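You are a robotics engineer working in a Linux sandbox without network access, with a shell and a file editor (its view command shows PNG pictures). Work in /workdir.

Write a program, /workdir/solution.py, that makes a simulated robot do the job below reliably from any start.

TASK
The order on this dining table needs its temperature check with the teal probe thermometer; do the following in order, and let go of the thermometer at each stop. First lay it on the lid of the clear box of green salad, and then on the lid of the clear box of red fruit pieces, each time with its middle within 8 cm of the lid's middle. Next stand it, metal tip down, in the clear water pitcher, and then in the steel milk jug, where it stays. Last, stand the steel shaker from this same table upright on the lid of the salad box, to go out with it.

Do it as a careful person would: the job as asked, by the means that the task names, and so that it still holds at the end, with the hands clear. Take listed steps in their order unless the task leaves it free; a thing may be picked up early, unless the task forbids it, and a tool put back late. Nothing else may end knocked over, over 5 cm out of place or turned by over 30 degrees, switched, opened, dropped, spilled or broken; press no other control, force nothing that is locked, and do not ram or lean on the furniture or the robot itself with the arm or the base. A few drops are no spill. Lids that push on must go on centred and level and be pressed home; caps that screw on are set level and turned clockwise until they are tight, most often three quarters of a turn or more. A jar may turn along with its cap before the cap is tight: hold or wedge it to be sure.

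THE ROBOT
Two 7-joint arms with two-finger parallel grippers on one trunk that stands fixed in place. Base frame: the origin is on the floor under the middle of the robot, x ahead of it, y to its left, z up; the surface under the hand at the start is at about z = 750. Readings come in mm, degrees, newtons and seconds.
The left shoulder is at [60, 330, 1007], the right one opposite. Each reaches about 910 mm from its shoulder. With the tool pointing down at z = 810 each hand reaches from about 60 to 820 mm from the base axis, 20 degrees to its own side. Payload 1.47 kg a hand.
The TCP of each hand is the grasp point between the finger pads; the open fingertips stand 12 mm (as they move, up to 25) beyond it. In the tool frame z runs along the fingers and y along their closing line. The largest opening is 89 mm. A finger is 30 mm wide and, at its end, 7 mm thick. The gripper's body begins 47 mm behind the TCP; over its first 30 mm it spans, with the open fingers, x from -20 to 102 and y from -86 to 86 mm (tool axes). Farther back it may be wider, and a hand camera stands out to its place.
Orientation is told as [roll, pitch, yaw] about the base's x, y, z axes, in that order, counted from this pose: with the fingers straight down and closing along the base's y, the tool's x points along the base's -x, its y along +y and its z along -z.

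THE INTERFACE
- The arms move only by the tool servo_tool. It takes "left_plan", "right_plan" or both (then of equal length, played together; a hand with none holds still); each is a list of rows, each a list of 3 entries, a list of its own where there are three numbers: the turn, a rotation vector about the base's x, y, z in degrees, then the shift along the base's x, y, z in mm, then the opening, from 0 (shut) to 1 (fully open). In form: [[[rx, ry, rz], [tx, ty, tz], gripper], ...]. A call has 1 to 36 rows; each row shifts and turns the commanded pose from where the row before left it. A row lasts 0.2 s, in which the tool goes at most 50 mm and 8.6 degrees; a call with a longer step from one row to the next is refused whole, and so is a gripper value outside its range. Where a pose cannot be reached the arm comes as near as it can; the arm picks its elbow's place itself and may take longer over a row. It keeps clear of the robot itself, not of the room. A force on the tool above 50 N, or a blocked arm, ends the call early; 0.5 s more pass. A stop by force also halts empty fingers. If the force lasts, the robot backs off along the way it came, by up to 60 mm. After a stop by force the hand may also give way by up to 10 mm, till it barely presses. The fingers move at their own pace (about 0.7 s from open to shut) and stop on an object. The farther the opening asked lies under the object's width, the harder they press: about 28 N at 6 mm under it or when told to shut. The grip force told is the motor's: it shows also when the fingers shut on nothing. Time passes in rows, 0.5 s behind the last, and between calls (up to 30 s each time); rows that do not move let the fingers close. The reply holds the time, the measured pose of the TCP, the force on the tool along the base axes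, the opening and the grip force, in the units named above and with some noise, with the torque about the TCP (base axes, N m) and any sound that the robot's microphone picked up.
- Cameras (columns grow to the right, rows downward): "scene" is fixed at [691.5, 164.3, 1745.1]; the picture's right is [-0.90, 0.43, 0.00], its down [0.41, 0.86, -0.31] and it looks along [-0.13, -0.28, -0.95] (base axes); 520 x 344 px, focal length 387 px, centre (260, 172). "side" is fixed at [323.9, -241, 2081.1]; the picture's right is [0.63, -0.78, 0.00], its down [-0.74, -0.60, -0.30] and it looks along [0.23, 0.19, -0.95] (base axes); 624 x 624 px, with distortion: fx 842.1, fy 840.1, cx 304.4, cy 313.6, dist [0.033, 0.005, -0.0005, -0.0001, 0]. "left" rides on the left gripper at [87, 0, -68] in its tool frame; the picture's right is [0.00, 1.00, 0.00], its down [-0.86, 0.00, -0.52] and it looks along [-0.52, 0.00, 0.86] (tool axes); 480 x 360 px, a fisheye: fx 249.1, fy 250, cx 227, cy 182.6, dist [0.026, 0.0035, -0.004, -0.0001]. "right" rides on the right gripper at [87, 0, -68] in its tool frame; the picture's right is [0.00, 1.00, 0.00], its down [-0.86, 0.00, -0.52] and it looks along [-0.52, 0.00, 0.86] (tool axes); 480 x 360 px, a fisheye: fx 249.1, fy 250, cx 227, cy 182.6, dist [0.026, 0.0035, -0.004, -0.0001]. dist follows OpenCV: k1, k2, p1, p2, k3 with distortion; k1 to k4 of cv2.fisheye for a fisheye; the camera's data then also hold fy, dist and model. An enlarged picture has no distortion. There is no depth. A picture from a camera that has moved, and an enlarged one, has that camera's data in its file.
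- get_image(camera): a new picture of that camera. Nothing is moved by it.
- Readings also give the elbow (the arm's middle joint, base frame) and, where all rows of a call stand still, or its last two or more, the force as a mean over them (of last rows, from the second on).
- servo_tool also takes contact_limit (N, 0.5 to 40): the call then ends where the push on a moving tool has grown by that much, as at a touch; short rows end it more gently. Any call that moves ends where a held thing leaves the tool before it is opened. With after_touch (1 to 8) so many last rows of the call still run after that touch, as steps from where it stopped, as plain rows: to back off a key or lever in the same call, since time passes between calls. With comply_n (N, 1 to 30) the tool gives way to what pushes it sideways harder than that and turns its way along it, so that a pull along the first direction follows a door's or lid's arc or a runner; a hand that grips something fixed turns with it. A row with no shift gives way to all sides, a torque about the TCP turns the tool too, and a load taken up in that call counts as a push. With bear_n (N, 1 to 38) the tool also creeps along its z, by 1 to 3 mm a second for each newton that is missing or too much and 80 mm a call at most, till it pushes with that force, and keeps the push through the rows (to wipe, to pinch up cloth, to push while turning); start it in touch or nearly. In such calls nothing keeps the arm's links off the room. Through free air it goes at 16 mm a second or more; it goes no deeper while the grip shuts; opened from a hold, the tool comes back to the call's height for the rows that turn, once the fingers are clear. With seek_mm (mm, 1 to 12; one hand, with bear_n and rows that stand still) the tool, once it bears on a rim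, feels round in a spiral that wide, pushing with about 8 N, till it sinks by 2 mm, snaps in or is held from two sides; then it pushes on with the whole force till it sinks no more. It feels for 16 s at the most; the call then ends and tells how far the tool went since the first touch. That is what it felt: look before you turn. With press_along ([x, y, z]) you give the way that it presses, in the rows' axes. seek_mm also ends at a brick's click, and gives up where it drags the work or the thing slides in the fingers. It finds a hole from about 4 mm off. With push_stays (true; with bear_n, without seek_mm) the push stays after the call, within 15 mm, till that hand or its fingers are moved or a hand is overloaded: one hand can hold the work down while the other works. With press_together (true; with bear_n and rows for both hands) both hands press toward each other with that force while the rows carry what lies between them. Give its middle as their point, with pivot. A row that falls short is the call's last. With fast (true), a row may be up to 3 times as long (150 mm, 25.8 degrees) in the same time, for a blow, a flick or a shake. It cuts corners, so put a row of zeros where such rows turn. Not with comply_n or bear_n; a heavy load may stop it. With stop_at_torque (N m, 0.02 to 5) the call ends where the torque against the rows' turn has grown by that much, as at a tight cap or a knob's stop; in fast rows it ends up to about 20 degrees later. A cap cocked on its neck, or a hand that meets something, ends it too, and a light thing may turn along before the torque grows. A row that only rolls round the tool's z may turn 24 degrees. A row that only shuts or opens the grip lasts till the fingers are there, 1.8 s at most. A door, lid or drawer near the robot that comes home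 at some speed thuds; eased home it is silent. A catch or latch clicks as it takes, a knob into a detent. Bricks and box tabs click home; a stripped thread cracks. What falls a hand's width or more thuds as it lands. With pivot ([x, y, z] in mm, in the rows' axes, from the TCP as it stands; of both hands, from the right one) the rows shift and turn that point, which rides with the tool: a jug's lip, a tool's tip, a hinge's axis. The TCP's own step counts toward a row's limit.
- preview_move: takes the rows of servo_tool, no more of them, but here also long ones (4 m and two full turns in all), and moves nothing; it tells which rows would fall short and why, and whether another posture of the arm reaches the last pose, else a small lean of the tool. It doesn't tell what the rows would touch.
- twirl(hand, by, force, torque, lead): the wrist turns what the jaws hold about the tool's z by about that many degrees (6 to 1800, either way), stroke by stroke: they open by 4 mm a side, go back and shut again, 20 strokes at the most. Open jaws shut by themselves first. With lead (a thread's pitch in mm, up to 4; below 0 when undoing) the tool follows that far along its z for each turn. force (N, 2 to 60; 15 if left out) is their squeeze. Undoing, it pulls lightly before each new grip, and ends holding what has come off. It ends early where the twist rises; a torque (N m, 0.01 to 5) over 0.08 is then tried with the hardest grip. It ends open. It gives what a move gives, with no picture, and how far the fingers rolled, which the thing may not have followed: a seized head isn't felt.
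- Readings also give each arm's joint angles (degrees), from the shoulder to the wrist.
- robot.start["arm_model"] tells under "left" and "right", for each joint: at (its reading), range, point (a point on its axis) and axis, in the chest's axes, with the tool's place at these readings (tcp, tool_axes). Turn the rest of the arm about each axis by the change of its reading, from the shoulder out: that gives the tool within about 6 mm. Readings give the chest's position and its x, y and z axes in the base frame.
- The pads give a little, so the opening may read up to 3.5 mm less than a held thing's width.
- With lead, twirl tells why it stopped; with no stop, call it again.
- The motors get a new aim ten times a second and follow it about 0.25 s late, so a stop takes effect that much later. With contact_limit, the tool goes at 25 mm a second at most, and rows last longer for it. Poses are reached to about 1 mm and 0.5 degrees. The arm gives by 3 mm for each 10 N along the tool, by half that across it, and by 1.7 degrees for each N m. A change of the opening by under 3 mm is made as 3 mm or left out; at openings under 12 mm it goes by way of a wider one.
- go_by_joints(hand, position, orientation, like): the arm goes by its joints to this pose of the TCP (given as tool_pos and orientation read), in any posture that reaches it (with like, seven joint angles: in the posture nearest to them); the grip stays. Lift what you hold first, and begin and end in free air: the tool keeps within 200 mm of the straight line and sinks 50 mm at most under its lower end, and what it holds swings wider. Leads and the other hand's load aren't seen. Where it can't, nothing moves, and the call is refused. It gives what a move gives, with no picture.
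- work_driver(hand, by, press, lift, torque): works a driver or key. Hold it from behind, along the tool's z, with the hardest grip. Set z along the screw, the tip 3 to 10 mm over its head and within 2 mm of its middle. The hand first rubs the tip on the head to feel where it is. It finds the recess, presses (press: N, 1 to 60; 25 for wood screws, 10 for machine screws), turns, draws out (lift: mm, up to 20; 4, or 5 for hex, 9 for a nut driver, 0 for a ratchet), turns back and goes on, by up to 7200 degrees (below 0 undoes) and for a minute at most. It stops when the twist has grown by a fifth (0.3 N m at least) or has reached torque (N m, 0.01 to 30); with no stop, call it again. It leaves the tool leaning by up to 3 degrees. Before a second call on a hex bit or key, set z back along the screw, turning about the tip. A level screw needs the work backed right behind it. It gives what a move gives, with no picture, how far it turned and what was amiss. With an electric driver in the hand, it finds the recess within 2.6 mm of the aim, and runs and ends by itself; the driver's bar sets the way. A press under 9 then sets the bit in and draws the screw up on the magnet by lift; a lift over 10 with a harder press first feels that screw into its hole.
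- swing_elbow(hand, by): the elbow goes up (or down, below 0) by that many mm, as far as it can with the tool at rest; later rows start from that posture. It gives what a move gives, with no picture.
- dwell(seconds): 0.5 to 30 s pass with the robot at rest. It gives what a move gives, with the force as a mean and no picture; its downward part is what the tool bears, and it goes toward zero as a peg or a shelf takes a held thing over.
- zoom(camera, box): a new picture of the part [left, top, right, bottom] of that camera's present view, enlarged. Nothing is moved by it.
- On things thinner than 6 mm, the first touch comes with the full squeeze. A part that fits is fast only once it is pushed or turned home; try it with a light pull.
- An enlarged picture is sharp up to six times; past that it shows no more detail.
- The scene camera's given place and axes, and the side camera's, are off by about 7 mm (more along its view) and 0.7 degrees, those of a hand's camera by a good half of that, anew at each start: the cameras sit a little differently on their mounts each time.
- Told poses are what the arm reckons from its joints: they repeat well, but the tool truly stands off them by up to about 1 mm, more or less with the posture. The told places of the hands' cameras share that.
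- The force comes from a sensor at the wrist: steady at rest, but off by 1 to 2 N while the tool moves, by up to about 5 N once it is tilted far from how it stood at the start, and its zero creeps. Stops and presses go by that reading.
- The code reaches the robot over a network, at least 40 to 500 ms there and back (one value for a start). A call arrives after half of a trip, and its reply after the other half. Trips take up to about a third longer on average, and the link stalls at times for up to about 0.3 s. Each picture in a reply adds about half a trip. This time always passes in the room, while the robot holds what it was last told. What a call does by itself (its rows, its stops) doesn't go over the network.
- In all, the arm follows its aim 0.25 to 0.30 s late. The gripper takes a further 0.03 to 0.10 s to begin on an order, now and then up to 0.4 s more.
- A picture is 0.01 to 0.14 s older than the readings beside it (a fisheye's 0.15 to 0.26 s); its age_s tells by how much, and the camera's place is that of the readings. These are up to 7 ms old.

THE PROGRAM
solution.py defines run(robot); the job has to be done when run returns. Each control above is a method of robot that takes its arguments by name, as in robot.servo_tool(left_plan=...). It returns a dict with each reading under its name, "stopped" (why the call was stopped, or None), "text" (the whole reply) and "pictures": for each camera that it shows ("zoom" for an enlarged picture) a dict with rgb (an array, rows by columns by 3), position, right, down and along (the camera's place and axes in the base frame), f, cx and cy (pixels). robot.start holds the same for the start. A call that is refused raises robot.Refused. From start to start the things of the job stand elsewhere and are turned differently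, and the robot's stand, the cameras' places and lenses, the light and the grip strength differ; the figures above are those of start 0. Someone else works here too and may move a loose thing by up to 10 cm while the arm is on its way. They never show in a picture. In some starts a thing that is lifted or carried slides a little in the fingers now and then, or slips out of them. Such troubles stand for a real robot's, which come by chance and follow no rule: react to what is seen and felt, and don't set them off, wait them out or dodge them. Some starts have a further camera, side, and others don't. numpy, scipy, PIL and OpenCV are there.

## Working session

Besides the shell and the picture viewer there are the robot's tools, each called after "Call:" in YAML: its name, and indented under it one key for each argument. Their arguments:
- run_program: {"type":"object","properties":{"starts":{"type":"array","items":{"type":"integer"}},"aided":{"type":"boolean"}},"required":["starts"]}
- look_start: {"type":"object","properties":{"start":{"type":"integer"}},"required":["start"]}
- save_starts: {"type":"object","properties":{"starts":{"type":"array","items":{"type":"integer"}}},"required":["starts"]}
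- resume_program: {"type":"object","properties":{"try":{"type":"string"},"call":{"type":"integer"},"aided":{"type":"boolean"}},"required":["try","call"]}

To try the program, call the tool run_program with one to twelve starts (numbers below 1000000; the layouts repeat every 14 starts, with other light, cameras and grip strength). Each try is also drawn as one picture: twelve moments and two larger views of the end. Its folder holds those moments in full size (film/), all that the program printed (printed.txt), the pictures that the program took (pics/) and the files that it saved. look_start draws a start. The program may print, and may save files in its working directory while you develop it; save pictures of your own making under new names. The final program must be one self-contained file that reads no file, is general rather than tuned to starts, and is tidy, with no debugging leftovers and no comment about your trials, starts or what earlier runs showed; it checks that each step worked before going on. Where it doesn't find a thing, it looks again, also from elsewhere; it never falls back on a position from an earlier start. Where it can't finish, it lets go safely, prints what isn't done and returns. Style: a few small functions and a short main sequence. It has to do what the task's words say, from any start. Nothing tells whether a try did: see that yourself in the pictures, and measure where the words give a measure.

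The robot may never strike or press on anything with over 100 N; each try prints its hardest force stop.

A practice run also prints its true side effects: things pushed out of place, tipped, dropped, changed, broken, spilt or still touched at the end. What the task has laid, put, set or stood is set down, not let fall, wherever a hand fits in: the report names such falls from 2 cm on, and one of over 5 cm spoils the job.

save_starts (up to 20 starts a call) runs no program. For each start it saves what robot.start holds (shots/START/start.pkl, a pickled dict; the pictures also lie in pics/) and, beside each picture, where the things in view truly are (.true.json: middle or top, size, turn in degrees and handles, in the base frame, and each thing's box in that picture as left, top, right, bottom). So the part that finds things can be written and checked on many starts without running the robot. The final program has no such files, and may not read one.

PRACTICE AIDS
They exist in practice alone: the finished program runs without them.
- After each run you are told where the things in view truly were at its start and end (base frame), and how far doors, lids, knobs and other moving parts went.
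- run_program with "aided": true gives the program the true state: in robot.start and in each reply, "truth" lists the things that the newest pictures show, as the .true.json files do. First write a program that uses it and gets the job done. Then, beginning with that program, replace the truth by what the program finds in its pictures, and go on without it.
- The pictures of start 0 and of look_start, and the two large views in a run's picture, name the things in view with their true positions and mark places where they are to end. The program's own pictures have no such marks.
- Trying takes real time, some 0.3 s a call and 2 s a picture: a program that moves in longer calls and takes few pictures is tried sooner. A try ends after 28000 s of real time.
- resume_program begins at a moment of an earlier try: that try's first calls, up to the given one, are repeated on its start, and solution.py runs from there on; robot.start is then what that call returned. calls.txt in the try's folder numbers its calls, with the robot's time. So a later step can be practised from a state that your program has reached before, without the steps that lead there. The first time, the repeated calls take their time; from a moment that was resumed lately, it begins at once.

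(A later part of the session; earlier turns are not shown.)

Call:
run_program:
  starts: [42,44,47,49,53,54,55,56]
  aided: true

```text
start 42: the program ran to its end; ended at 356 s after 164 calls; force stops 0; side effects: probe on the floor; picture: runs/013_start42/film.png
truly, at the start (base frame, mm): probe thermometer middle [474.0, -134.0, 760.0], turned 77.0 degrees; salad box middle [868.0, 10.0, 780.0], turned 90.0 degrees; fruit box middle [598.0, 7.0, 780.0], turned -86.0 degrees; water pitcher top [590.0, -300.0, 754.0], turned -100.0 degrees; oregano shaker middle [490.0, 230.0, 815.0], turned 0.0 degrees; water pitcher middle [590.0, -329.0, 830.0], turned 0.0 degrees
truly, at the end (base frame, mm): probe thermometer middle [398.0, 293.0, 10.0], turned 72.0 degrees; salad box middle [868.0, 10.0, 780.0], turned 90.0 degrees; fruit box middle [598.0, 7.0, 780.0], turned -86.0 degrees; water pitcher top [590.0, -300.0, 754.0], turned -100.0 degrees; oregano shaker middle [490.0, 230.0, 815.0], turned 0.0 degrees; water pitcher middle [590.0, -329.0, 830.0], turned 0.0 degrees
Stopped: I can't find the thermometer. Not done: thermometer to the milk jug, shaker to the salad box

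start 44: the program ran to its end; ended at 534 s after 254 calls; force stops 0; side effects: none; picture: runs/013_start44/film.png
truly, at the start (base frame, mm): probe thermometer middle [408.0, -43.0, 760.0], turned -6.0 degrees; salad box middle [572.0, 67.0, 780.0], turned 68.0 degrees; fruit box middle [380.0, 123.0, 780.0], turned -56.0 degrees; water pitcher top [540.0, -200.0, 754.0], turned -100.0 degrees; oregano shaker middle [440.0, 330.0, 815.0], turned 0.0 degrees; water pitcher middle [540.0, -229.0, 830.0], turned 0.0 degrees
truly, at the end (base frame, mm): probe thermometer middle [744.0, 148.0, 859.0], turned 178.0 degrees; salad box middle [573.0, 67.0, 780.0], turned 68.0 degrees; fruit box middle [380.0, 123.0, 780.0], turned -56.0 degrees; oregano shaker middle [573.0, 67.0, 875.0], turned -20.0 degrees; water pitcher middle [540.0, -229.0, 830.0], turned 0.0 degrees

start 47: the program ran to its end; ended at 826 s after 394 calls; force stops 0; side effects: none; picture: runs/013_start47/film.png
truly, at the start (base frame, mm): probe thermometer middle [464.0, -211.0, 760.0], turned 0.0 degrees; salad box middle [512.0, -32.0, 780.0], turned -122.0 degrees; fruit box middle [358.0, 105.0, 780.0], turned 178.0 degrees; water pitcher top [540.0, -300.0, 754.0], turned -100.0 degrees; oregano shaker middle [440.0, 230.0, 815.0], turned 0.0 degrees; water pitcher middle [540.0, -329.0, 830.0], turned 0.0 degrees
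truly, at the end (base frame, mm): probe thermometer middle [818.0, -159.0, 903.0], turned 65.0 degrees; salad box middle [512.0, -32.0, 780.0], turned -122.0 degrees; fruit box middle [358.0, 105.0, 780.0], turned 178.0 degrees; oregano shaker middle [440.0, 230.0, 815.0], turned 0.0 degrees; water pitcher middle [540.0, -329.0, 830.0], turned 0.0 degrees
Stopped: the thermometer doesn't stay at the milk jug. Not done: thermometer to the milk jug, shaker to the salad box

start 49: the program ran to its end; ended at 571 s after 323 calls; force stops 0; side effects: none; picture: runs/013_start49/film.png
truly, at the start (base frame, mm): probe thermometer middle [460.0, -42.0, 760.0], turned -85.0 degrees; salad box middle [661.0, 113.0, 780.0], turned 103.0 degrees; fruit box middle [350.0, 112.0, 780.0], turned -102.0 degrees; water pitcher top [490.0, -250.0, 754.0], turned -100.0 degrees; oregano shaker middle [390.0, 280.0, 815.0], turned 0.0 degrees; water pitcher middle [490.0, -279.0, 830.0], turned 0.0 degrees; milk jug middle [598.0, -83.0, 825.0], turned 11.0 degrees
truly, at the end (base frame, mm): probe thermometer middle [595.0, -61.0, 860.0], turned -46.0 degrees; salad box middle [663.0, 113.0, 780.0], turned 103.0 degrees; fruit box middle [350.0, 112.0, 780.0], turned -102.0 degrees; water pitcher top [482.0, -253.0, 754.0], turned -105.0 degrees; oregano shaker middle [662.0, 111.0, 875.0], turned -39.0 degrees; water pitcher middle [480.0, -281.0, 830.0], turned -5.0 degrees

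start 53: the program ran to its end; ended at 508 s after 267 calls; force stops 0; side effects: none; picture: runs/013_start53/film.png
truly, at the start (base frame, mm): probe thermometer middle [481.0, -76.0, 760.0], turned -180.0 degrees; salad box middle [726.0, 67.0, 780.0], turned -10.0 degrees; fruit box middle [393.0, 81.0, 780.0], turned 125.0 degrees; water pitcher top [540.0, -300.0, 754.0], turned -100.0 degrees; oregano shaker middle [440.0, 230.0, 815.0], turned 0.0 degrees; water pitcher middle [540.0, -329.0, 830.0], turned 0.0 degrees
truly, at the end (base frame, mm): probe thermometer middle [824.0, -89.0, 860.0], turned 179.0 degrees; salad box middle [726.0, 67.0, 780.0], turned -10.0 degrees; fruit box middle [392.0, 81.0, 780.0], turned 125.0 degrees; water pitcher top [537.0, -299.0, 754.0], turned -103.0 degrees; oregano shaker middle [729.0, 70.0, 875.0], turned 55.0 degrees; water pitcher middle [535.0, -328.0, 830.0], turned -3.0 degrees

start 54: the program ran to its end; ended at 349 s after 195 calls; force stops 0; side effects: none; picture: runs/013_start54/film.png
truly, at the start (base frame, mm): probe thermometer middle [460.0, -138.0, 760.0], turned -76.0 degrees; salad box middle [639.0, 139.0, 780.0], turned 73.0 degrees; fruit box middle [413.0, 53.0, 780.0], turned -173.0 degrees; oregano shaker middle [490.0, 280.0, 815.0], turned 0.0 degrees; water pitcher middle [590.0, -279.0, 830.0], turned 0.0 degrees; milk jug middle [742.0, -95.0, 825.0], turned 102.0 degrees
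truly, at the end (base frame, mm): probe thermometer middle [705.0, -95.0, 859.0], turned 148.0 degrees; salad box middle [639.0, 139.0, 780.0], turned 73.0 degrees; fruit box middle [413.0, 53.0, 780.0], turned -173.0 degrees; oregano shaker middle [639.0, 147.0, 875.0], turned -19.0 degrees; water pitcher middle [589.0, -278.0, 830.0], turned -1.0 degrees

start 55: the program ran to its end; ended at 481 s after 261 calls; force stops 0; side effects: none; picture: runs/013_start55/film.png
truly, at the start (base frame, mm): probe thermometer middle [312.0, -4.0, 760.0], turned -85.0 degrees; salad box middle [603.0, 82.0, 780.0], turned 132.0 degrees; fruit box middle [446.0, 31.0, 780.0], turned -108.0 degrees; water pitcher top [490.0, -300.0, 754.0], turned -100.0 degrees; oregano shaker middle [390.0, 230.0, 815.0], turned 0.0 degrees; water pitcher middle [490.0, -329.0, 830.0], turned 0.0 degrees; milk jug middle [755.0, -101.0, 825.0], turned -5.0 degrees
truly, at the end (base frame, mm): 
Stopped: the thermometer doesn't stay at the salad box. Not done: thermometer to the salad box, thermometer to the fruit box, thermometer to the water pitcher, thermometer to the milk jug, shaker to the salad box

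start 56: the program ran to its end; ended at 342 s after 165 calls; force stops 0; side effects: probe on the floor; picture: runs/013_start56/film.png
truly, at the start (base frame, mm): probe thermometer middle [474.0, -134.0, 760.0], turned 77.0 degrees; salad box middle [868.0, 10.0, 780.0], turned 90.0 degrees; fruit box middle [598.0, 7.0, 780.0], turned -86.0 degrees; oregano shaker middle [490.0, 230.0, 815.0], turned 0.0 degrees; water pitcher middle [590.0, -329.0, 830.0], turned 0.0 degrees
truly, at the end (base frame, mm): probe thermometer middle [663.0, 380.0, 10.0], turned -163.0 degrees; salad box middle [868.0, 10.0, 780.0], turned 90.0 degrees; fruit box middle [598.0, 7.0, 780.0], turned -86.0 degrees; water pitcher top [590.0, -300.0, 754.0], turned -100.0 degrees; oregano shaker middle [490.0, 230.0, 815.0], turned 0.0 degrees; water pitcher middle [590.0, -329.0, 830.0], turned 0.0 degrees
Stopped: I can't find the thermometer. Not done: thermometer to the water pitcher, thermometer to the milk jug, shaker to the salad box
```

```bash
cd /workdir; for s in 55 47; do echo == $s; cut -c1-200 runs/013_start$s/notes.txt | grep -vE "find (salad|fruit|water|milk|shaker)" | head -90; done
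```

```text
== 55
    find thermometer [0, 2, 4, 1, 3, 5] [318.3, -66.9, 760.0, 95.3, 90.0] ev [1.2, 0.0, 1.44, 1.51, 0.38, 1.5] err [0.8, -0.6, 0.0, 0.2, 0.0] (7.7s)
thermometer -> salad box: ('left', [319.1, -75.4, 779.5, -84.7, 10.0], [-11.8, -0.0, 17.8, 0.0, -100.0]) t=44 (20.2s)
    find thermometer [7, 8, 9] [318.9, -65.8, 760.0, 95.0, 90.0] ev [1.77, 1.52, 0.0] err [1.4, 0.4, 0.0, -0.1, 0.0] (3.4s)
    still True [10] (0.0s)
  pick True width 32.0 (49.3s)
    DROP thermometer [497.3, 6.4, 880.9, -48.3, 10.1]
  carry None width 0.0 (21.3s)
    find thermometer [11, 12, 13] [532.6, 15.1, 766.0, 94.6, 90.0] ev [1.38, 1.29, 0.0] err [-0.1, -1.6, 0.0, 0.3, 0.0] (3.5s)
thermometer -> salad box: ('right', [536.1, -29.3, 787.5, 94.6, 35.0], [24.1, -0.0, 43.1, 0.0, 55.0]) t=88 (38.4s)
    find thermometer [14, 15, 16] [532.8, 16.5, 766.0, 94.3, 90.0] ev [0.93, 1.33, 1.21] err [0.2, -0.2, 0.0, 0.0, 0.0] (3.2s)
    still True [17] (0.0s)
  pick True width 20.0 (63.8s)
    DROP thermometer [547.7, -17.5, 864.5, 88.2, 35.3]
  carry None width 0.0 (15.7s)
    find thermometer [18, 19, 20] [534.1, 31.4, 760.0, 110.0, 90.0] ev [1.4, 1.6, 1.55] (3.3s)
thermometer -> salad box: ('left', [489.3, 154.2, 778.5, -70.0, 5.0], [128.6, -0.0, 29.8, 0.0, -95.0]) t=131 (31.2s)
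    find thermometer [21, 22, 23] [534.5, 31.2, 760.0, 108.7, 90.0] ev [0.41, 1.4, 1.49] (3.5s)
    move left short by [0.6, -4.9, -54.0, 0.2, 0.2] stopped in row 6 (left hand): the force on the tool changed by as much as was asked; the commanded pose now li 54.1 t 144.1
  pick False width 54.1 (51.4s)
    find thermometer [24, 25, 26] [534.3, 30.6, 760.0, 109.4, 90.0] ev [0.52, 1.39, 1.54] (3.4s)
thermometer -> salad box: ('left', [498.7, 131.8, 780.4, -70.6, 15.0], [98.4, -0.0, 47.5, 0.0, -105.0]) t=159 (22.3s)
    find thermometer [27, 28, 29] [534.9, 30.4, 760.0, 109.3, 90.0] ev [0.8, 1.33, 1.48] (3.0s)
    move left short by [4.1, -13.4, -54.7, 0.1, 0.1] stopped in row 6 (left hand): the force on the tool changed by as much as was asked; the commanded pose now li 54.1 t 170.9
  pick False width 54.1 (44.0s)
    find thermometer [30, 31, 32] [534.4, 29.8, 760.0, 109.5, 90.0] ev [1.02, 1.32, 1.59] (3.1s)
thermometer -> salad box: ('left', [490.3, 154.5, 780.4, -70.5, 15.0], [122.5, -0.0, 53.9, 0.0, -105.0]) t=185 (21.5s)
    find thermometer [33, 34, 35] [534.7, 29.9, 760.0, 108.7, 90.0] ev [0.48, 1.29, 1.59] (3.0s)
    move left short by [4.6, -12.9, -51.8, 0.1, 0.3] stopped in row 6 (left hand): the force on the tool changed by as much as was asked; the commanded pose now li 54.1 t 197.5
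  pick False width 54.1 (45.3s)
    find thermometer [36, 37, 38] [534.4, 30.5, 760.0, 109.4, 90.0] ev [0.69, 1.37, 1.54] (3.5s)
thermometer -> salad box: ('left', [498.1, 133.6, 781.4, -70.6, 25.0], [90.0, -0.0, 65.6, 0.0, -115.0]) t=212 (25.5s)
    find thermometer [39, 40, 41] [534.6, 31.0, 760.0, 109.7, 90.0] ev [1.06, 1.38, 1.55] (3.3s)
    move left short by [8.3, -24.2, -54.6, 0.1, 0.4] stopped in row 4 (left hand): the force on the tool changed by as much as was asked; the commanded pose now li 54.1 t 224.9
  pick False width 54.1 (54.0s)
    find thermometer [42, 43, 44] [534.6, 30.7, 760.0, 109.6, 90.0] ev [1.35, 1.41, 1.64] (3.2s)
thermometer -> salad box: ('left', [491.2, 152.5, 778.5, -70.4, -5.0], [130.4, 0.0, 7.2, 0.0, -85.0]) t=242 (31.5s)
    find thermometer [45, 46, 47] [534.6, 31.2, 760.0, 108.5, 90.0] ev [0.26, 1.42, 1.08] (3.0s)
    move left short by [-2.4, 5.1, -54.6, 0.4, 0.1] stopped in row 6 (left hand): the force on the tool changed by as much as was asked; the commanded pose now li 54.1 t 254.3
  pick False width 54.1 (48.8s)
    find thermometer [48, 49, 50] [534.8, 30.4, 760.0, 109.4, 90.0] ev [0.38, 1.4, 1.35] (4.4s)
thermometer -> salad box: ('left', [499.6, 130.1, 778.5, -70.6, 5.0], [103.7, 0.0, 27.7, 0.0, -95.0]) t=272 (30.2s)
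    find thermometer [51, 52, 53] [534.6, 30.2, 760.0, 109.5, 90.0] ev [0.68, 1.39, 1.55] (3.3s)
    move left short by [0.8, -4.9, -54.6, 0.1, 0.2] stopped in row 6 (left hand): the force on the tool changed by as much as was asked; the commanded pose now li 54.1 t 284.8
  pick False width 54.1 (49.3s)
    find thermometer [54, 55, 56] [534.0, 30.3, 760.0, 109.6, 90.0] ev [0.8, 1.35, 1.44] (4.8s)
thermometer -> salad box: ('left', [480.5, 180.3, 778.5, -70.4, -5.0], [160.3, -0.0, 4.6, 0.0, -85.0]) t=300 (23.4s)
    find thermometer [57, 58, 59] [534.5, 30.4, 760.0, 109.4, 90.0] ev [0.1, 1.47, 0.99] (3.7s)
    move left short by [-2.4, 4.7, -54.3, -0.2, -0.2] stopped in row 6 (left hand): the force on the tool changed by as much as was asked; the commanded pose now li 54.1 t 312.7
  pick False width 54.1 (48.9s)
    find thermometer [60, 61, 62] [534.6, 30.0, 760.0, 108.4, 90.0] ev [0.1, 1.46, 1.35] (5.1s)
thermometer -> salad box: ('left', [484.0, 182.4, 778.5, -71.6, 5.0], [158.5, 0.0, 32.5, 0.0, -95.0]) t=328 (24.2s)
    find thermometer [63, 64, 65] [534.6, 30.2, 760.0, 109.5, 90.0] ev [0.11, 1.34, 1.54] (3.7s)
    move left short by [-0.1, 0.1, 0.0, -0.0, 0.1] stopped in row 10 (left hand): the force on the tool changed by as much as was asked; the commanded pose now l 54.1 t 343.2
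  pick False width 54.1 (55.9s)
    find thermometer [66, 67, 68] [534.6, 29.9, 760.0, 108.6, 90.0] ev [0.1, 1.32, 1.56] (4.7s)
thermometer -> salad box: ('left', [501.3, 128.8, 778.5, -71.4, -5.0], [105.5, -0.0, 9.4, 0.0, -85.0]) t=361 (28.8s)
    find thermometer [69, 70, 71] [534.9, 31.5, 760.0, 109.7, 90.0] ev [0.71, 1.43, 0.72] (3.6s)
    move left short by [-1.8, 4.6, -54.4, 0.1, -0.2] stopped in row 5 (left hand): the force on the tool changed by as much as was asked; the commanded pose now li 54.1 t 373.6
  pick False width 54.1 (47.3s)
    find thermometer [72, 73, 74] [534.8, 31.3, 760.0, 110.0, 90.0] ev [0.77, 1.44, 0.8] (3.6s)
thermometer -> salad box: ('right', [490.1, 154.1, 778.5, -70.0, 5.0], [128.6, -0.0, 29.8, 0.0, -95.0]) t=396 (34.3s)
    find thermometer [75, 76, 77] [533.5, 30.1, 760.0, 109.5, 90.0] ev [0.14, 0.31, 0.9] (3.1s)
    move right short by [0.9, -4.6, -54.5, -0.0, 0.1] stopped in row 6 (right hand): the force on the tool changed by as much as was asked; the commanded pose now l 54.1 t 408.1
  pick False width 54.1 (46.7s)
    find thermometer [78, 79, 80] [533.9, 30.0, 760.0, 109.6, 90.0] ev [1.01, 0.54, 1.21] (4.0s)
thermometer -> salad box: ('right', [498.1, 130.3, 779.5, -70.4, 10.0], [101.4, 0.0, 37.7, 0.0, -100.0]) t=423 (21.5s)
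    find thermometer [81, 82, 83] [533.8, 29.7, 760.0, 109.8, 90.0] ev [0.18, 0.67, 0.87] (3.5s)
    move right short by [2.9, -9.5, -55.2, -0.3, 0.1] stopped in row 5 (right hand): the force on the tool changed by as much as was asked; the commanded pose now l 54.1 t 436.1
  pick False width 54.1 (49.2s)
    find thermometer [84, 85, 86] [534.2, 29.7, 760.0, 109.9, 90.0] ev [1.06, 0.89, 1.47] (4.1s)
thermometer -> salad box: ('right', [490.4, 150.5, 779.5, 109.9, 10.0], [-130.0, 0.0, -3.1, 0.0, 80.0]) t=454 (32.9s)
    find thermometer [87, 88, 89] [534.3, 31.8, 760.0, 110.1, 90.0] ev [0.39, 1.57, 0.18] (3.5s)
    move right short by [-3.4, 9.7, -55.2, 0.1, 0.3] stopped in row 6 (right hand): the force on the tool changed by as much as was asked; the commanded pose now l 54.1 t 467.3
  pick False width 54.1 (56.4s)
    find thermometer [90, 91, 92] [533.6, 32.3, 760.0, 110.2, 90.0] ev [1.18, 1.55, 0.72] (3.4s)
== 47
    find thermometer [0, 2, 4, 1, 3, 5] [528.6, -210.1, 760.0, 180.6, 90.0] ev [1.43, 1.32, 0.76, 1.36, 1.36, 0.56] err [2.1, 0.9, 0.0, 0.6, 0.0] (14.0s)
thermometer -> salad box: ('left', [475.3, -210.6, 781.6, 0.6, 30.0], [35.4, 0.0, 45.3, 0.0, -120.0]) t=46 (20.4s)
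    find thermometer [7, 8, 9] [526.6, -210.6, 760.0, 180.3, 90.0] ev [1.56, 0.56, 1.47] err [0.1, 0.4, 0.0, 0.3, 0.0] (5.8s)
    still True [10] (0.0s)
  pick True width 29.2 (59.9s)
    DROP thermometer [472.6, -210.6, 826.7, 0.2, 30.2]
  carry None width 0.0 (17.0s)
    find thermometer [11, 12, 13] [521.0, -209.7, 760.0, 216.4, 90.0] ev [1.46, 0.8, 1.52] err [0.5, 0.5, 0.0, 0.3, 0.0] (3.4s)
thermometer -> salad box: ('right', [552.8, -186.3, 779.5, 36.4, -10.0], [-35.5, -0.0, 26.1, 0.0, -80.0]) t=98 (43.1s)
    find thermometer [14, 15, 16] [521.1, -210.7, 760.0, 216.0, 90.0] ev [0.8, 1.67, 0.79] err [0.5, -0.4, 0.0, -0.1, 0.0] (3.2s)
    still True [17] (0.0s)
  pick True width 31.8 (75.5s)
  carry [530.7, -21.7, 820.0, 390.0, -90.0] width 31.8 (14.8s)
    true slide [0.3, -0.5, 3.9, 0.1, 5.1]
  lower True off [0.3, -0.7, 7.5, -0.3, -0.5] (13.7s)
    find thermometer [21, 22, 23] [531.1, -22.8, 820.0, 209.5, 90.0] ev [1.22, 1.47, 0.09] err [0.6, -0.3, 0.0, 0.2, 0.0] (4.1s)
  placed True (0.0s)
thermometer -> fruit box: ('left', [538.5, -18.6, 839.5, 29.5, 10.0], [-11.8, 0.0, 17.8, 0.0, -100.0]) t=152 (40.5s)
    find thermometer [24, 25, 26] [529.9, -21.8, 820.0, 209.5, 90.0] ev [1.63, 1.4, 0.29] err [-0.7, 0.7, 0.0, 0.3, 0.0] (3.2s)
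    still True [27] (0.0s)
  pick True width 31.8 (47.7s)
    DROP thermometer [368.0, 74.0, 884.3, -80.4, 9.8]
  carry None width 0.0 (27.7s)
    find thermometer [28, 29, 30] [359.5, 80.4, 820.0, 94.2, 90.0] ev [1.65, 0.98, 0.34] err [0.8, -1.2, 0.0, -0.1, 0.0] (2.8s)
thermometer -> fruit box: ('right', [358.9, 88.1, 840.4, 94.2, 15.0], [-12.7, -0.0, 17.7, 0.0, 75.0]) t=206 (35.9s)
    find thermometer [31, 32, 33] [359.5, 81.4, 820.0, 94.5, 90.0] ev [1.45, 1.54, 0.36] err [0.8, -0.2, 0.0, 0.3, 0.0] (3.1s)
    still True [34] (0.0s)
  pick True width 31.8 (47.4s)
  carry [344.1, 95.9, 820.0, 20.0, 90.0] width 31.8 (17.3s)
    true slide [0.1, -0.6, -0.4, -0.2, 0.5]
  lower True off [0.2, 0.4, -0.2, 0.4, 0.1] (19.0s)
    find thermometer [38, 39, 40] [344.5, 95.5, 820.0, 20.5, 90.0] ev [1.19, 1.32, 0.35] err [-0.1, -0.3, 0.0, -0.4, 0.0] (3.0s)
  placed True (0.0s)
thermometer -> water pitcher: ('right', [300.5, 79.0, 840.8, 20.5, 45.0], [18.5, -0.0, 47.9, 0.0, 45.0]) t=254 (29.8s)
    find thermometer [41, 42, 43] [345.1, 95.9, 820.0, 20.5, 90.0] ev [1.19, 1.56, 1.11] err [0.5, 0.2, 0.0, -0.3, 0.0] (4.7s)
    still True [44] (0.0s)
  pick True width 31.8 (53.9s)
  carry [507.4, -271.3, 917.3, 320.0, 25.6] width 31.8 (21.7s)
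    true slide [-1.3, -0.5, -0.0, 1.6, -0.3]
  lower True off [0.1, 0.1, -0.2, -0.2, -0.0] (42.0s)
    find thermometer [48, 49, 50] [507.1, -272.1, 912.1, 320.2, 29.2] ev [0.3, 1.63, 1.43] err [0.0, -0.5, 0.8, -0.9, -0.3] (3.7s)
  placed True (0.0s)
thermometer -> milk jug: ('right', [488.3, -256.5, 955.8, -39.8, 29.2], [-0.0, -0.0, 50.0, 0.0, 0.0]) t=307 (22.6s)
    find thermometer [51, 52, 53] [507.6, -271.7, 912.0, 321.0, 29.3] ev [0.3, 1.53, 1.22] err [0.6, -0.1, 0.6, -0.0, -0.3] (2.6s)
    still True [54] (0.1s)
  pick True width 31.8 (51.5s)
    DROP thermometer [651.6, -163.7, 1164.0, -2.0, 24.8]
  carry None width 0.0 (26.6s)
    find thermometer [55, 56, 57] [333.1, -91.4, 760.0, 174.3, 90.0] ev [0.41, 0.51, 1.19] err [1.2, -0.7, -5.5, -2.2, 16.3] BAD (3.7s)
thermometer -> milk jug: ('right', [344.5, -92.6, 779.5, -5.7, -10.0], [-7.9, -0.0, 21.2, 0.0, -80.0]) t=352 (33.2s)
    find thermometer [58, 59, 60] [334.4, -90.4, 768.3, 355.5, 106.1] ev [1.21, 1.51, 0.24] err [1.2, 0.3, 2.7, 179.1, 31.5] BAD (3.7s)
  pick False width 54.0 (32.2s)
    find thermometer [61, 62, 63] [335.1, -92.0, 766.0, 340.3, 90.0] ev [1.21, 0.32, 0.15] err [2.0, -1.3, 0.3, 163.8, 15.5] BAD (3.5s)
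thermometer -> milk jug: ('right', [324.3, -88.1, 785.5, 160.3, -10.0], [-7.9, -0.0, 21.2, 0.0, -80.0]) t=381 (41.0s)
    find thermometer [64, 65, 66] [335.7, -91.6, 760.0, 174.2, 90.0] ev [0.56, 1.24, 0.86] err [0.8, -0.9, -4.8, -2.3, 12.8] BAD (3.3s)
  pick False width 54.0 (26.8s)
    find thermometer [67, 68, 69] [335.6, -91.5, 760.0, 174.3, 90.0] ev [0.56, 1.23, 0.85] err [0.8, -0.8, -4.8, -2.2, 12.8] BAD (3.4s)
thermometer -> milk jug: None t=388 (2.5s)
thermometer -> water pitcher: ('right', [374.1, -95.3, 778.5, -5.7, -5.0], [-36.9, 0.0, 21.8, 0.0, -85.0]) t=412 (51.3s)
    find thermometer [70, 71, 72] [339.0, -96.4, 760.0, 167.3, 90.0] ev [1.21, 0.5, 0.38] err [2.6, -4.8, -4.0, -8.5, 10.1] BAD (3.0s)
    still False [73] (0.1s)
  pick False width 54.0 (65.5s)
    find thermometer [74, 75, 76] [339.2, -93.3, 760.0, 174.3, 90.0] ev [1.2, 1.72, 0.72] err [-0.1, -0.8, 0.0, -0.6, 0.0] (3.4s)
thermometer -> milk jug: None t=435 (2.7s)
thermometer -> water pitcher: ('right', [364.7, -95.9, 778.5, -5.7, -5.0], [-24.0, -0.0, 20.7, 0.0, -85.0]) t=435 (22.7s)
    find thermometer [77, 78, 79] [339.4, -93.4, 760.0, 174.6, 90.0] ev [1.22, 1.65, 0.39] err [0.1, -0.8, 0.0, -0.2, 0.0] (3.3s)
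    still True [80] (0.1s)
  pick True width 31.8 (52.2s)
  carry [569.2, -265.9, 917.3, 410.0, -25.6] width 31.8 (24.5s)
    true slide [0.4, 0.3, -0.4, 0.6, -0.4]
  lower True off [-0.2, -0.3, -0.9, -0.1, -0.2] (44.0s)
    find thermometer [84, 85, 86] [568.6, -267.5, 911.8, 230.5, 29.4] ev [0.15, 1.68, 1.51] err [0.3, 0.5, 0.3, 1.9, -0.0] (2.9s)
  placed False (0.0s)
thermometer -> milk jug: ('right', [580.4, -253.1, 956.9, 50.5, 0.6], [-19.0, 0.0, 44.9, 0.0, -30.0]) t=496 (26.7s)
    find thermometer [87, 88, 89] [568.2, -268.0, 911.6, 229.9, 29.5] ev [0.13, 1.25, 1.17] err [-0.1, -0.0, 0.2, 1.3, 0.1] (2.6s)
    still True [90] (0.0s)
    move right short by [9.7, 10.6, 62.6, 0.0, -0.0] stopped in row 9 (right hand): the held thing left the tool; the commanded pose is now the measured one 0.0 t 511.3
  pick False width 54.0 (62.5s)
    find thermometer [91, 92, 93] [619.1, -161.6, 760.0, 298.3, 90.0] ev [1.25, 1.37, 1.59] err [0.5, 0.3, 0.0, 0.2, 0.0] (3.3s)
thermometer -> milk jug: ('right', [613.6, -151.5, 779.5, 118.3, -10.0], [-7.9, 0.0, 21.2, 0.0, -80.0]) t=528 (29.5s)
    find thermometer [94, 95, 96] [618.9, -161.9, 760.0, 298.0, 90.0] ev [1.18, 1.57, 0.07] err [0.3, -0.0, 0.0, -0.1, 0.0] (3.4s)
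    still True [97] (0.0s)
  pick True width 31.8 (62.5s)
    DROP thermometer [811.2, -116.5, 1103.4, 40.7, 42.7]
  carry None width 0.0 (30.5s)
    find thermometer [98, 99, 100] None (3.1s)
    find thermometer [101, 103, 105, 102, 104, 106] [923.5, -93.3, 766.0, 238.7, 90.0] ev [0.0, 0.0, 0.0, 0.0, 1.13, 0.0] err [69.6, 5.8, -148.2, -4.4, 9.4] BAD (7.2s)
thermometer -> milk jug: None t=591 (0.4s)
thermometer -> water pitcher: None t=591 (0.4s)
thermometer -> table: ('right', [836.3, -236.5, 787.3, 58.7, 40.0], [114.8, -0.0, 124.1, 0.0, -130.0]) t=610 (18.8s)
```

View /workdir/runs/013_start55/film.png

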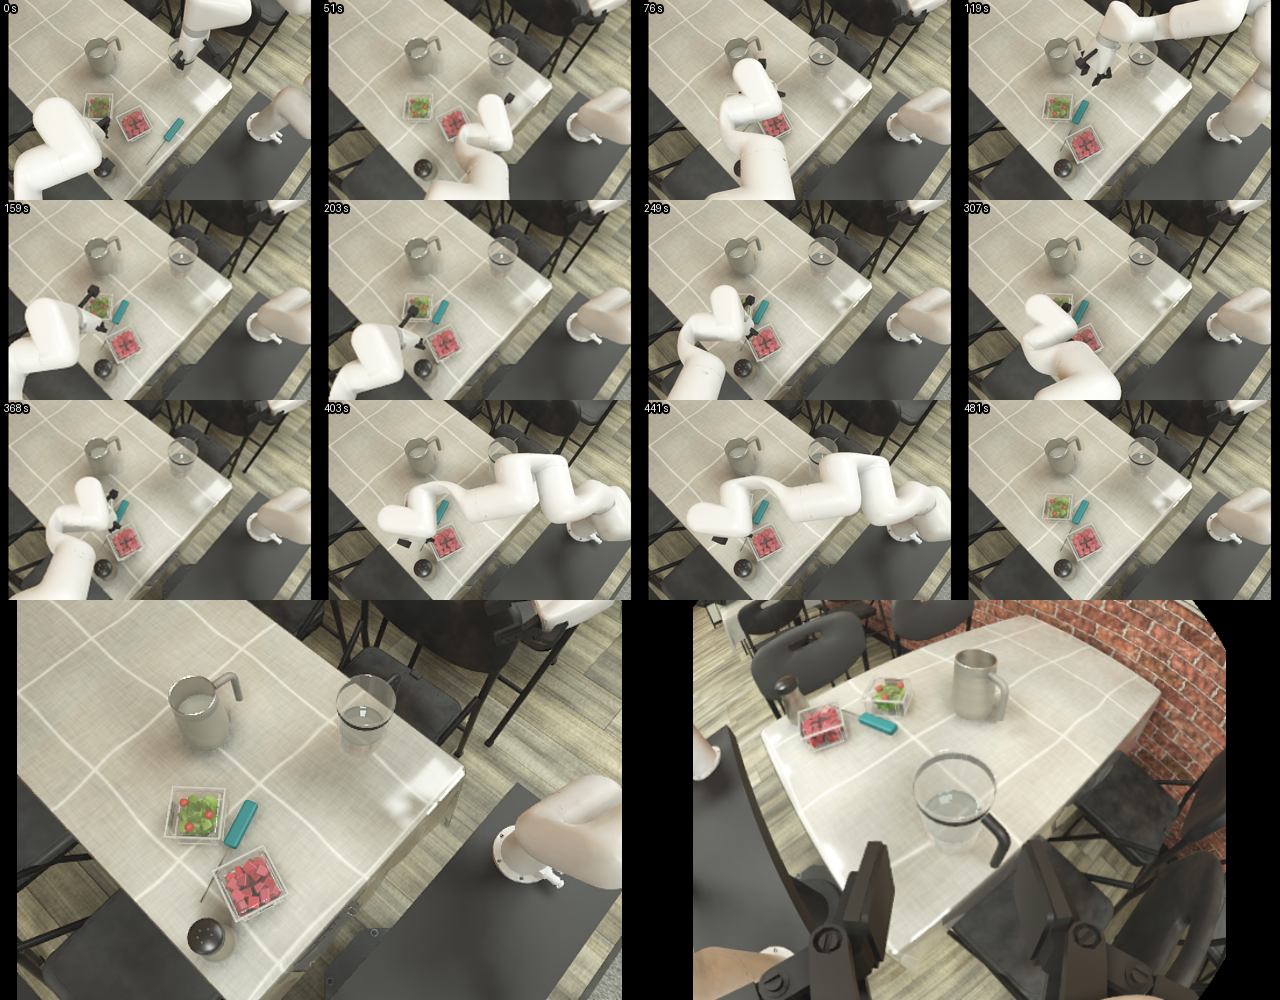

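```bash
cd /workdir; for s in 47; do echo == $s; cut -c1-200 runs/013_start$s/notes.txt | grep -vE "find (salad|fruit|water|milk|shaker)" | tail -n +88; done; grep -n "find milk" runs/013_start47/notes.txt | cut -c1-200; for s in 42 56; do echo == $s; grep -B3 -A3 DROP runs/013_start$s/notes.txt | tail -8| cut -c1-200; done
```

```text
== 47
thermometer -> milk jug: None t=591 (0.4s)
thermometer -> water pitcher: None t=591 (0.4s)
thermometer -> table: ('right', [836.3, -236.5, 787.3, 58.7, 40.0], [114.8, -0.0, 124.1, 0.0, -130.0]) t=610 (18.8s)
    find thermometer [108, 109, 110] [915.6, -133.4, 760.0, 241.6, 90.0] ev [0.0, 0.0, 1.13] err [68.6, -29.8, -153.2, -4.6, 9.4] BAD (2.8s)
  pick False width 53.6 (28.7s)
    find thermometer [111, 112, 113] [915.5, -133.4, 760.0, 241.6, 90.0] ev [0.0, 0.0, 1.13] err [68.6, -29.8, -153.2, -4.6, 9.4] BAD (3.2s)
thermometer -> milk jug: None t=618 (0.5s)
thermometer -> water pitcher: None t=618 (0.4s)
thermometer -> table: ('right', [835.7, -280.9, 781.3, 61.6, 40.0], [114.8, -0.0, 124.1, 0.0, -130.0]) t=635 (31.7s)
    find thermometer [114, 115, 116] [916.4, -132.2, 760.0, 239.8, 90.0] ev [0.0, 0.0, 1.14] err [69.2, -31.2, -153.3, -5.2, 8.6] BAD (3.1s)
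    still False [117] (0.1s)
  pick False width 53.6 (67.1s)
    find thermometer [118, 119, 120] [916.3, -132.2, 760.0, 239.7, 90.0] ev [0.0, 0.0, 1.13] err [69.1, -31.2, -153.3, -5.3, 8.6] BAD (3.2s)
thermometer -> milk jug: None t=659 (0.5s)
thermometer -> water pitcher: None t=659 (0.5s)
thermometer -> table: ('right', [830.3, -279.1, 780.1, 59.7, 50.0], [94.0, 0.0, 143.3, 0.0, -140.0]) t=659 (13.9s)
    find thermometer [121, 122, 123] [916.2, -132.2, 760.0, 239.6, 90.0] ev [0.0, 0.0, 1.13] err [69.1, -31.2, -153.3, -5.4, 8.6] BAD (3.0s)
    still False [124] (0.1s)
  pick False width 53.6 (54.3s)
    find thermometer [125, 126, 127] [916.2, -132.2, 760.0, 239.6, 90.0] ev [0.0, 0.0, 1.11] err [69.1, -31.2, -153.3, -5.4, 8.6] BAD (3.4s)
thermometer -> milk jug: None t=682 (0.5s)
thermometer -> water pitcher: None t=682 (0.5s)
thermometer -> table: ('right', [845.9, -252.0, 780.8, 59.6, 45.0], [83.5, 0.0, 112.9, 0.0, -135.0]) t=696 (32.2s)
    find thermometer [128, 129, 130] [916.2, -132.2, 760.0, 239.6, 90.0] ev [0.0, 0.0, 1.15] err [69.0, -31.2, -153.3, -5.4, 8.6] BAD (3.3s)
    still False [131] (0.1s)
  pick False width 53.6 (65.5s)
    find thermometer [132, 133, 134] [916.2, -132.2, 760.0, 239.6, 90.0] ev [0.0, 0.0, 1.15] err [69.1, -31.2, -153.3, -5.4, 8.6] BAD (3.3s)
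thermometer -> milk jug: None t=720 (0.4s)
thermometer -> water pitcher: None t=720 (0.4s)
thermometer -> table: None t=720 (0.5s)
    find thermometer [135, 137, 139, 136, 138, 140] [911.1, -93.0, 760.0, 241.8, 90.0] ev [0.0, 0.0, 0.0, 0.0, 1.09, 0.0] err [63.9, 8.0, -153.3, -3.1, 8.6] BAD (7.0s)
thermometer -> milk jug: None t=747 (0.5s)
thermometer -> water pitcher: None t=747 (0.5s)
thermometer -> table: ('right', [831.9, -240.8, 781.3, 61.8, 40.0], [114.8, -0.0, 124.1, 0.0, -130.0]) t=767 (20.6s)
    find thermometer [142, 143, 144] [913.3, -132.6, 760.0, 240.1, 90.0] ev [0.0, 0.0, 1.14] err [67.6, -29.7, -153.1, -5.2, 9.3] BAD (3.0s)
  pick False width 53.6 (29.0s)
    find thermometer [145, 146, 147] [913.4, -132.5, 760.0, 240.3, 90.0] ev [0.0, 0.0, 1.15] err [67.7, -29.6, -153.1, -5.1, 9.3] BAD (3.2s)
thermometer -> milk jug: None t=775 (0.4s)
thermometer -> water pitcher: None t=775 (0.4s)
thermometer -> table: ('right', [830.9, -277.1, 781.5, 60.3, 35.0], [124.0, -0.0, 113.1, 0.0, -125.0]) t=792 (33.4s)
    find thermometer [148, 149, 150] [912.4, -133.6, 760.0, 239.9, 90.0] ev [0.0, 0.0, 1.15] err [67.6, -30.1, -153.2, -4.3, 9.4] BAD (3.2s)
    still False [151] (0.1s)
  pick False width 53.6 (66.8s)
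    find thermometer [152, 153, 154] [912.4, -133.6, 760.0, 239.9, 90.0] ev [0.0, 0.0, 1.14] err [67.6, -30.1, -153.2, -4.3, 9.4] BAD (3.2s)
5:    find milk jug [0, 2, 4, 1, 3, 5] [827.2, -120.6, 900.0, 164.0, 0.0] ev [0.0, 1.41, 0.66, 0.0, 1.0, 0.94] err [-0.1, -1.1, 0.0, -3.1, 0.0] (1.6s)
100:    find milk jug [101, 103, 105, 102, 104, 106] [828.1, -120.3, 900.0, 166.0, 0.0] ev [0.0, 0.83, 0.43, 0.0, 0.88, 0.61] err [0.7, -1.3, 0.0, -2.1, 0.0] (0.6s)
136:    find milk jug [135, 137, 139, 136, 138, 140] [827.0, -119.4, 900.0, 166.0, 0.0] ev [0.0, 0.85, 0.33, 0.0, 0.74, 0.79] err [-0.4, -0.5, 0.0, -2.1, 0.0] (0.6s)
== 42
    find thermometer [44, 45, 46] [561.1, -268.2, 911.1, 309.5, 29.9] ev [0.45, 1.66, 1.18] err [-1.6, -1.1, -0.3, 0.5, 0.3] (7.2s)
    still True [47] (0.0s)
  pick True width 31.8 (55.8s)
    DROP thermometer [596.7, -192.3, 1152.9, -28.1, 26.8]
  carry None width 0.0 (22.5s)
    find thermometer [48, 49, 50] None (7.0s)
    find salad box [51, 53, 55, 52, 54, 56] [869.5, 6.7, 810.0, -1.5, 0.0] ev [0.0, 0.52, 0.2, 0.0, 0.52, 0.07] err [1.5, -3.3, 0.0, -1.5, 0.0] (1.1s)
== 56
thermometer -> water pitcher: ('right', [508.0, -79.9, 781.3, 91.1, 40.0], [21.3, 0.0, 45.6, 0.0, 50.0]) t=229 (27.1s)
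    find thermometer [41, 42, 43] [507.2, -34.0, 760.0, 90.9, 90.0] ev [1.32, 1.56, 1.57] (2.9s)
    still True [44] (0.0s)
  pick True width 32.0 (64.1s)
    DROP thermometer [471.0, -257.7, 1210.8, -40.2, -24.1]
  carry None width 0.0 (35.8s)
    move right short by [15.6, -12.9, 44.0, 0.2, -0.2] None 53.6 t 266.8
    find thermometer [45, 46, 47] None (9.3s)
```

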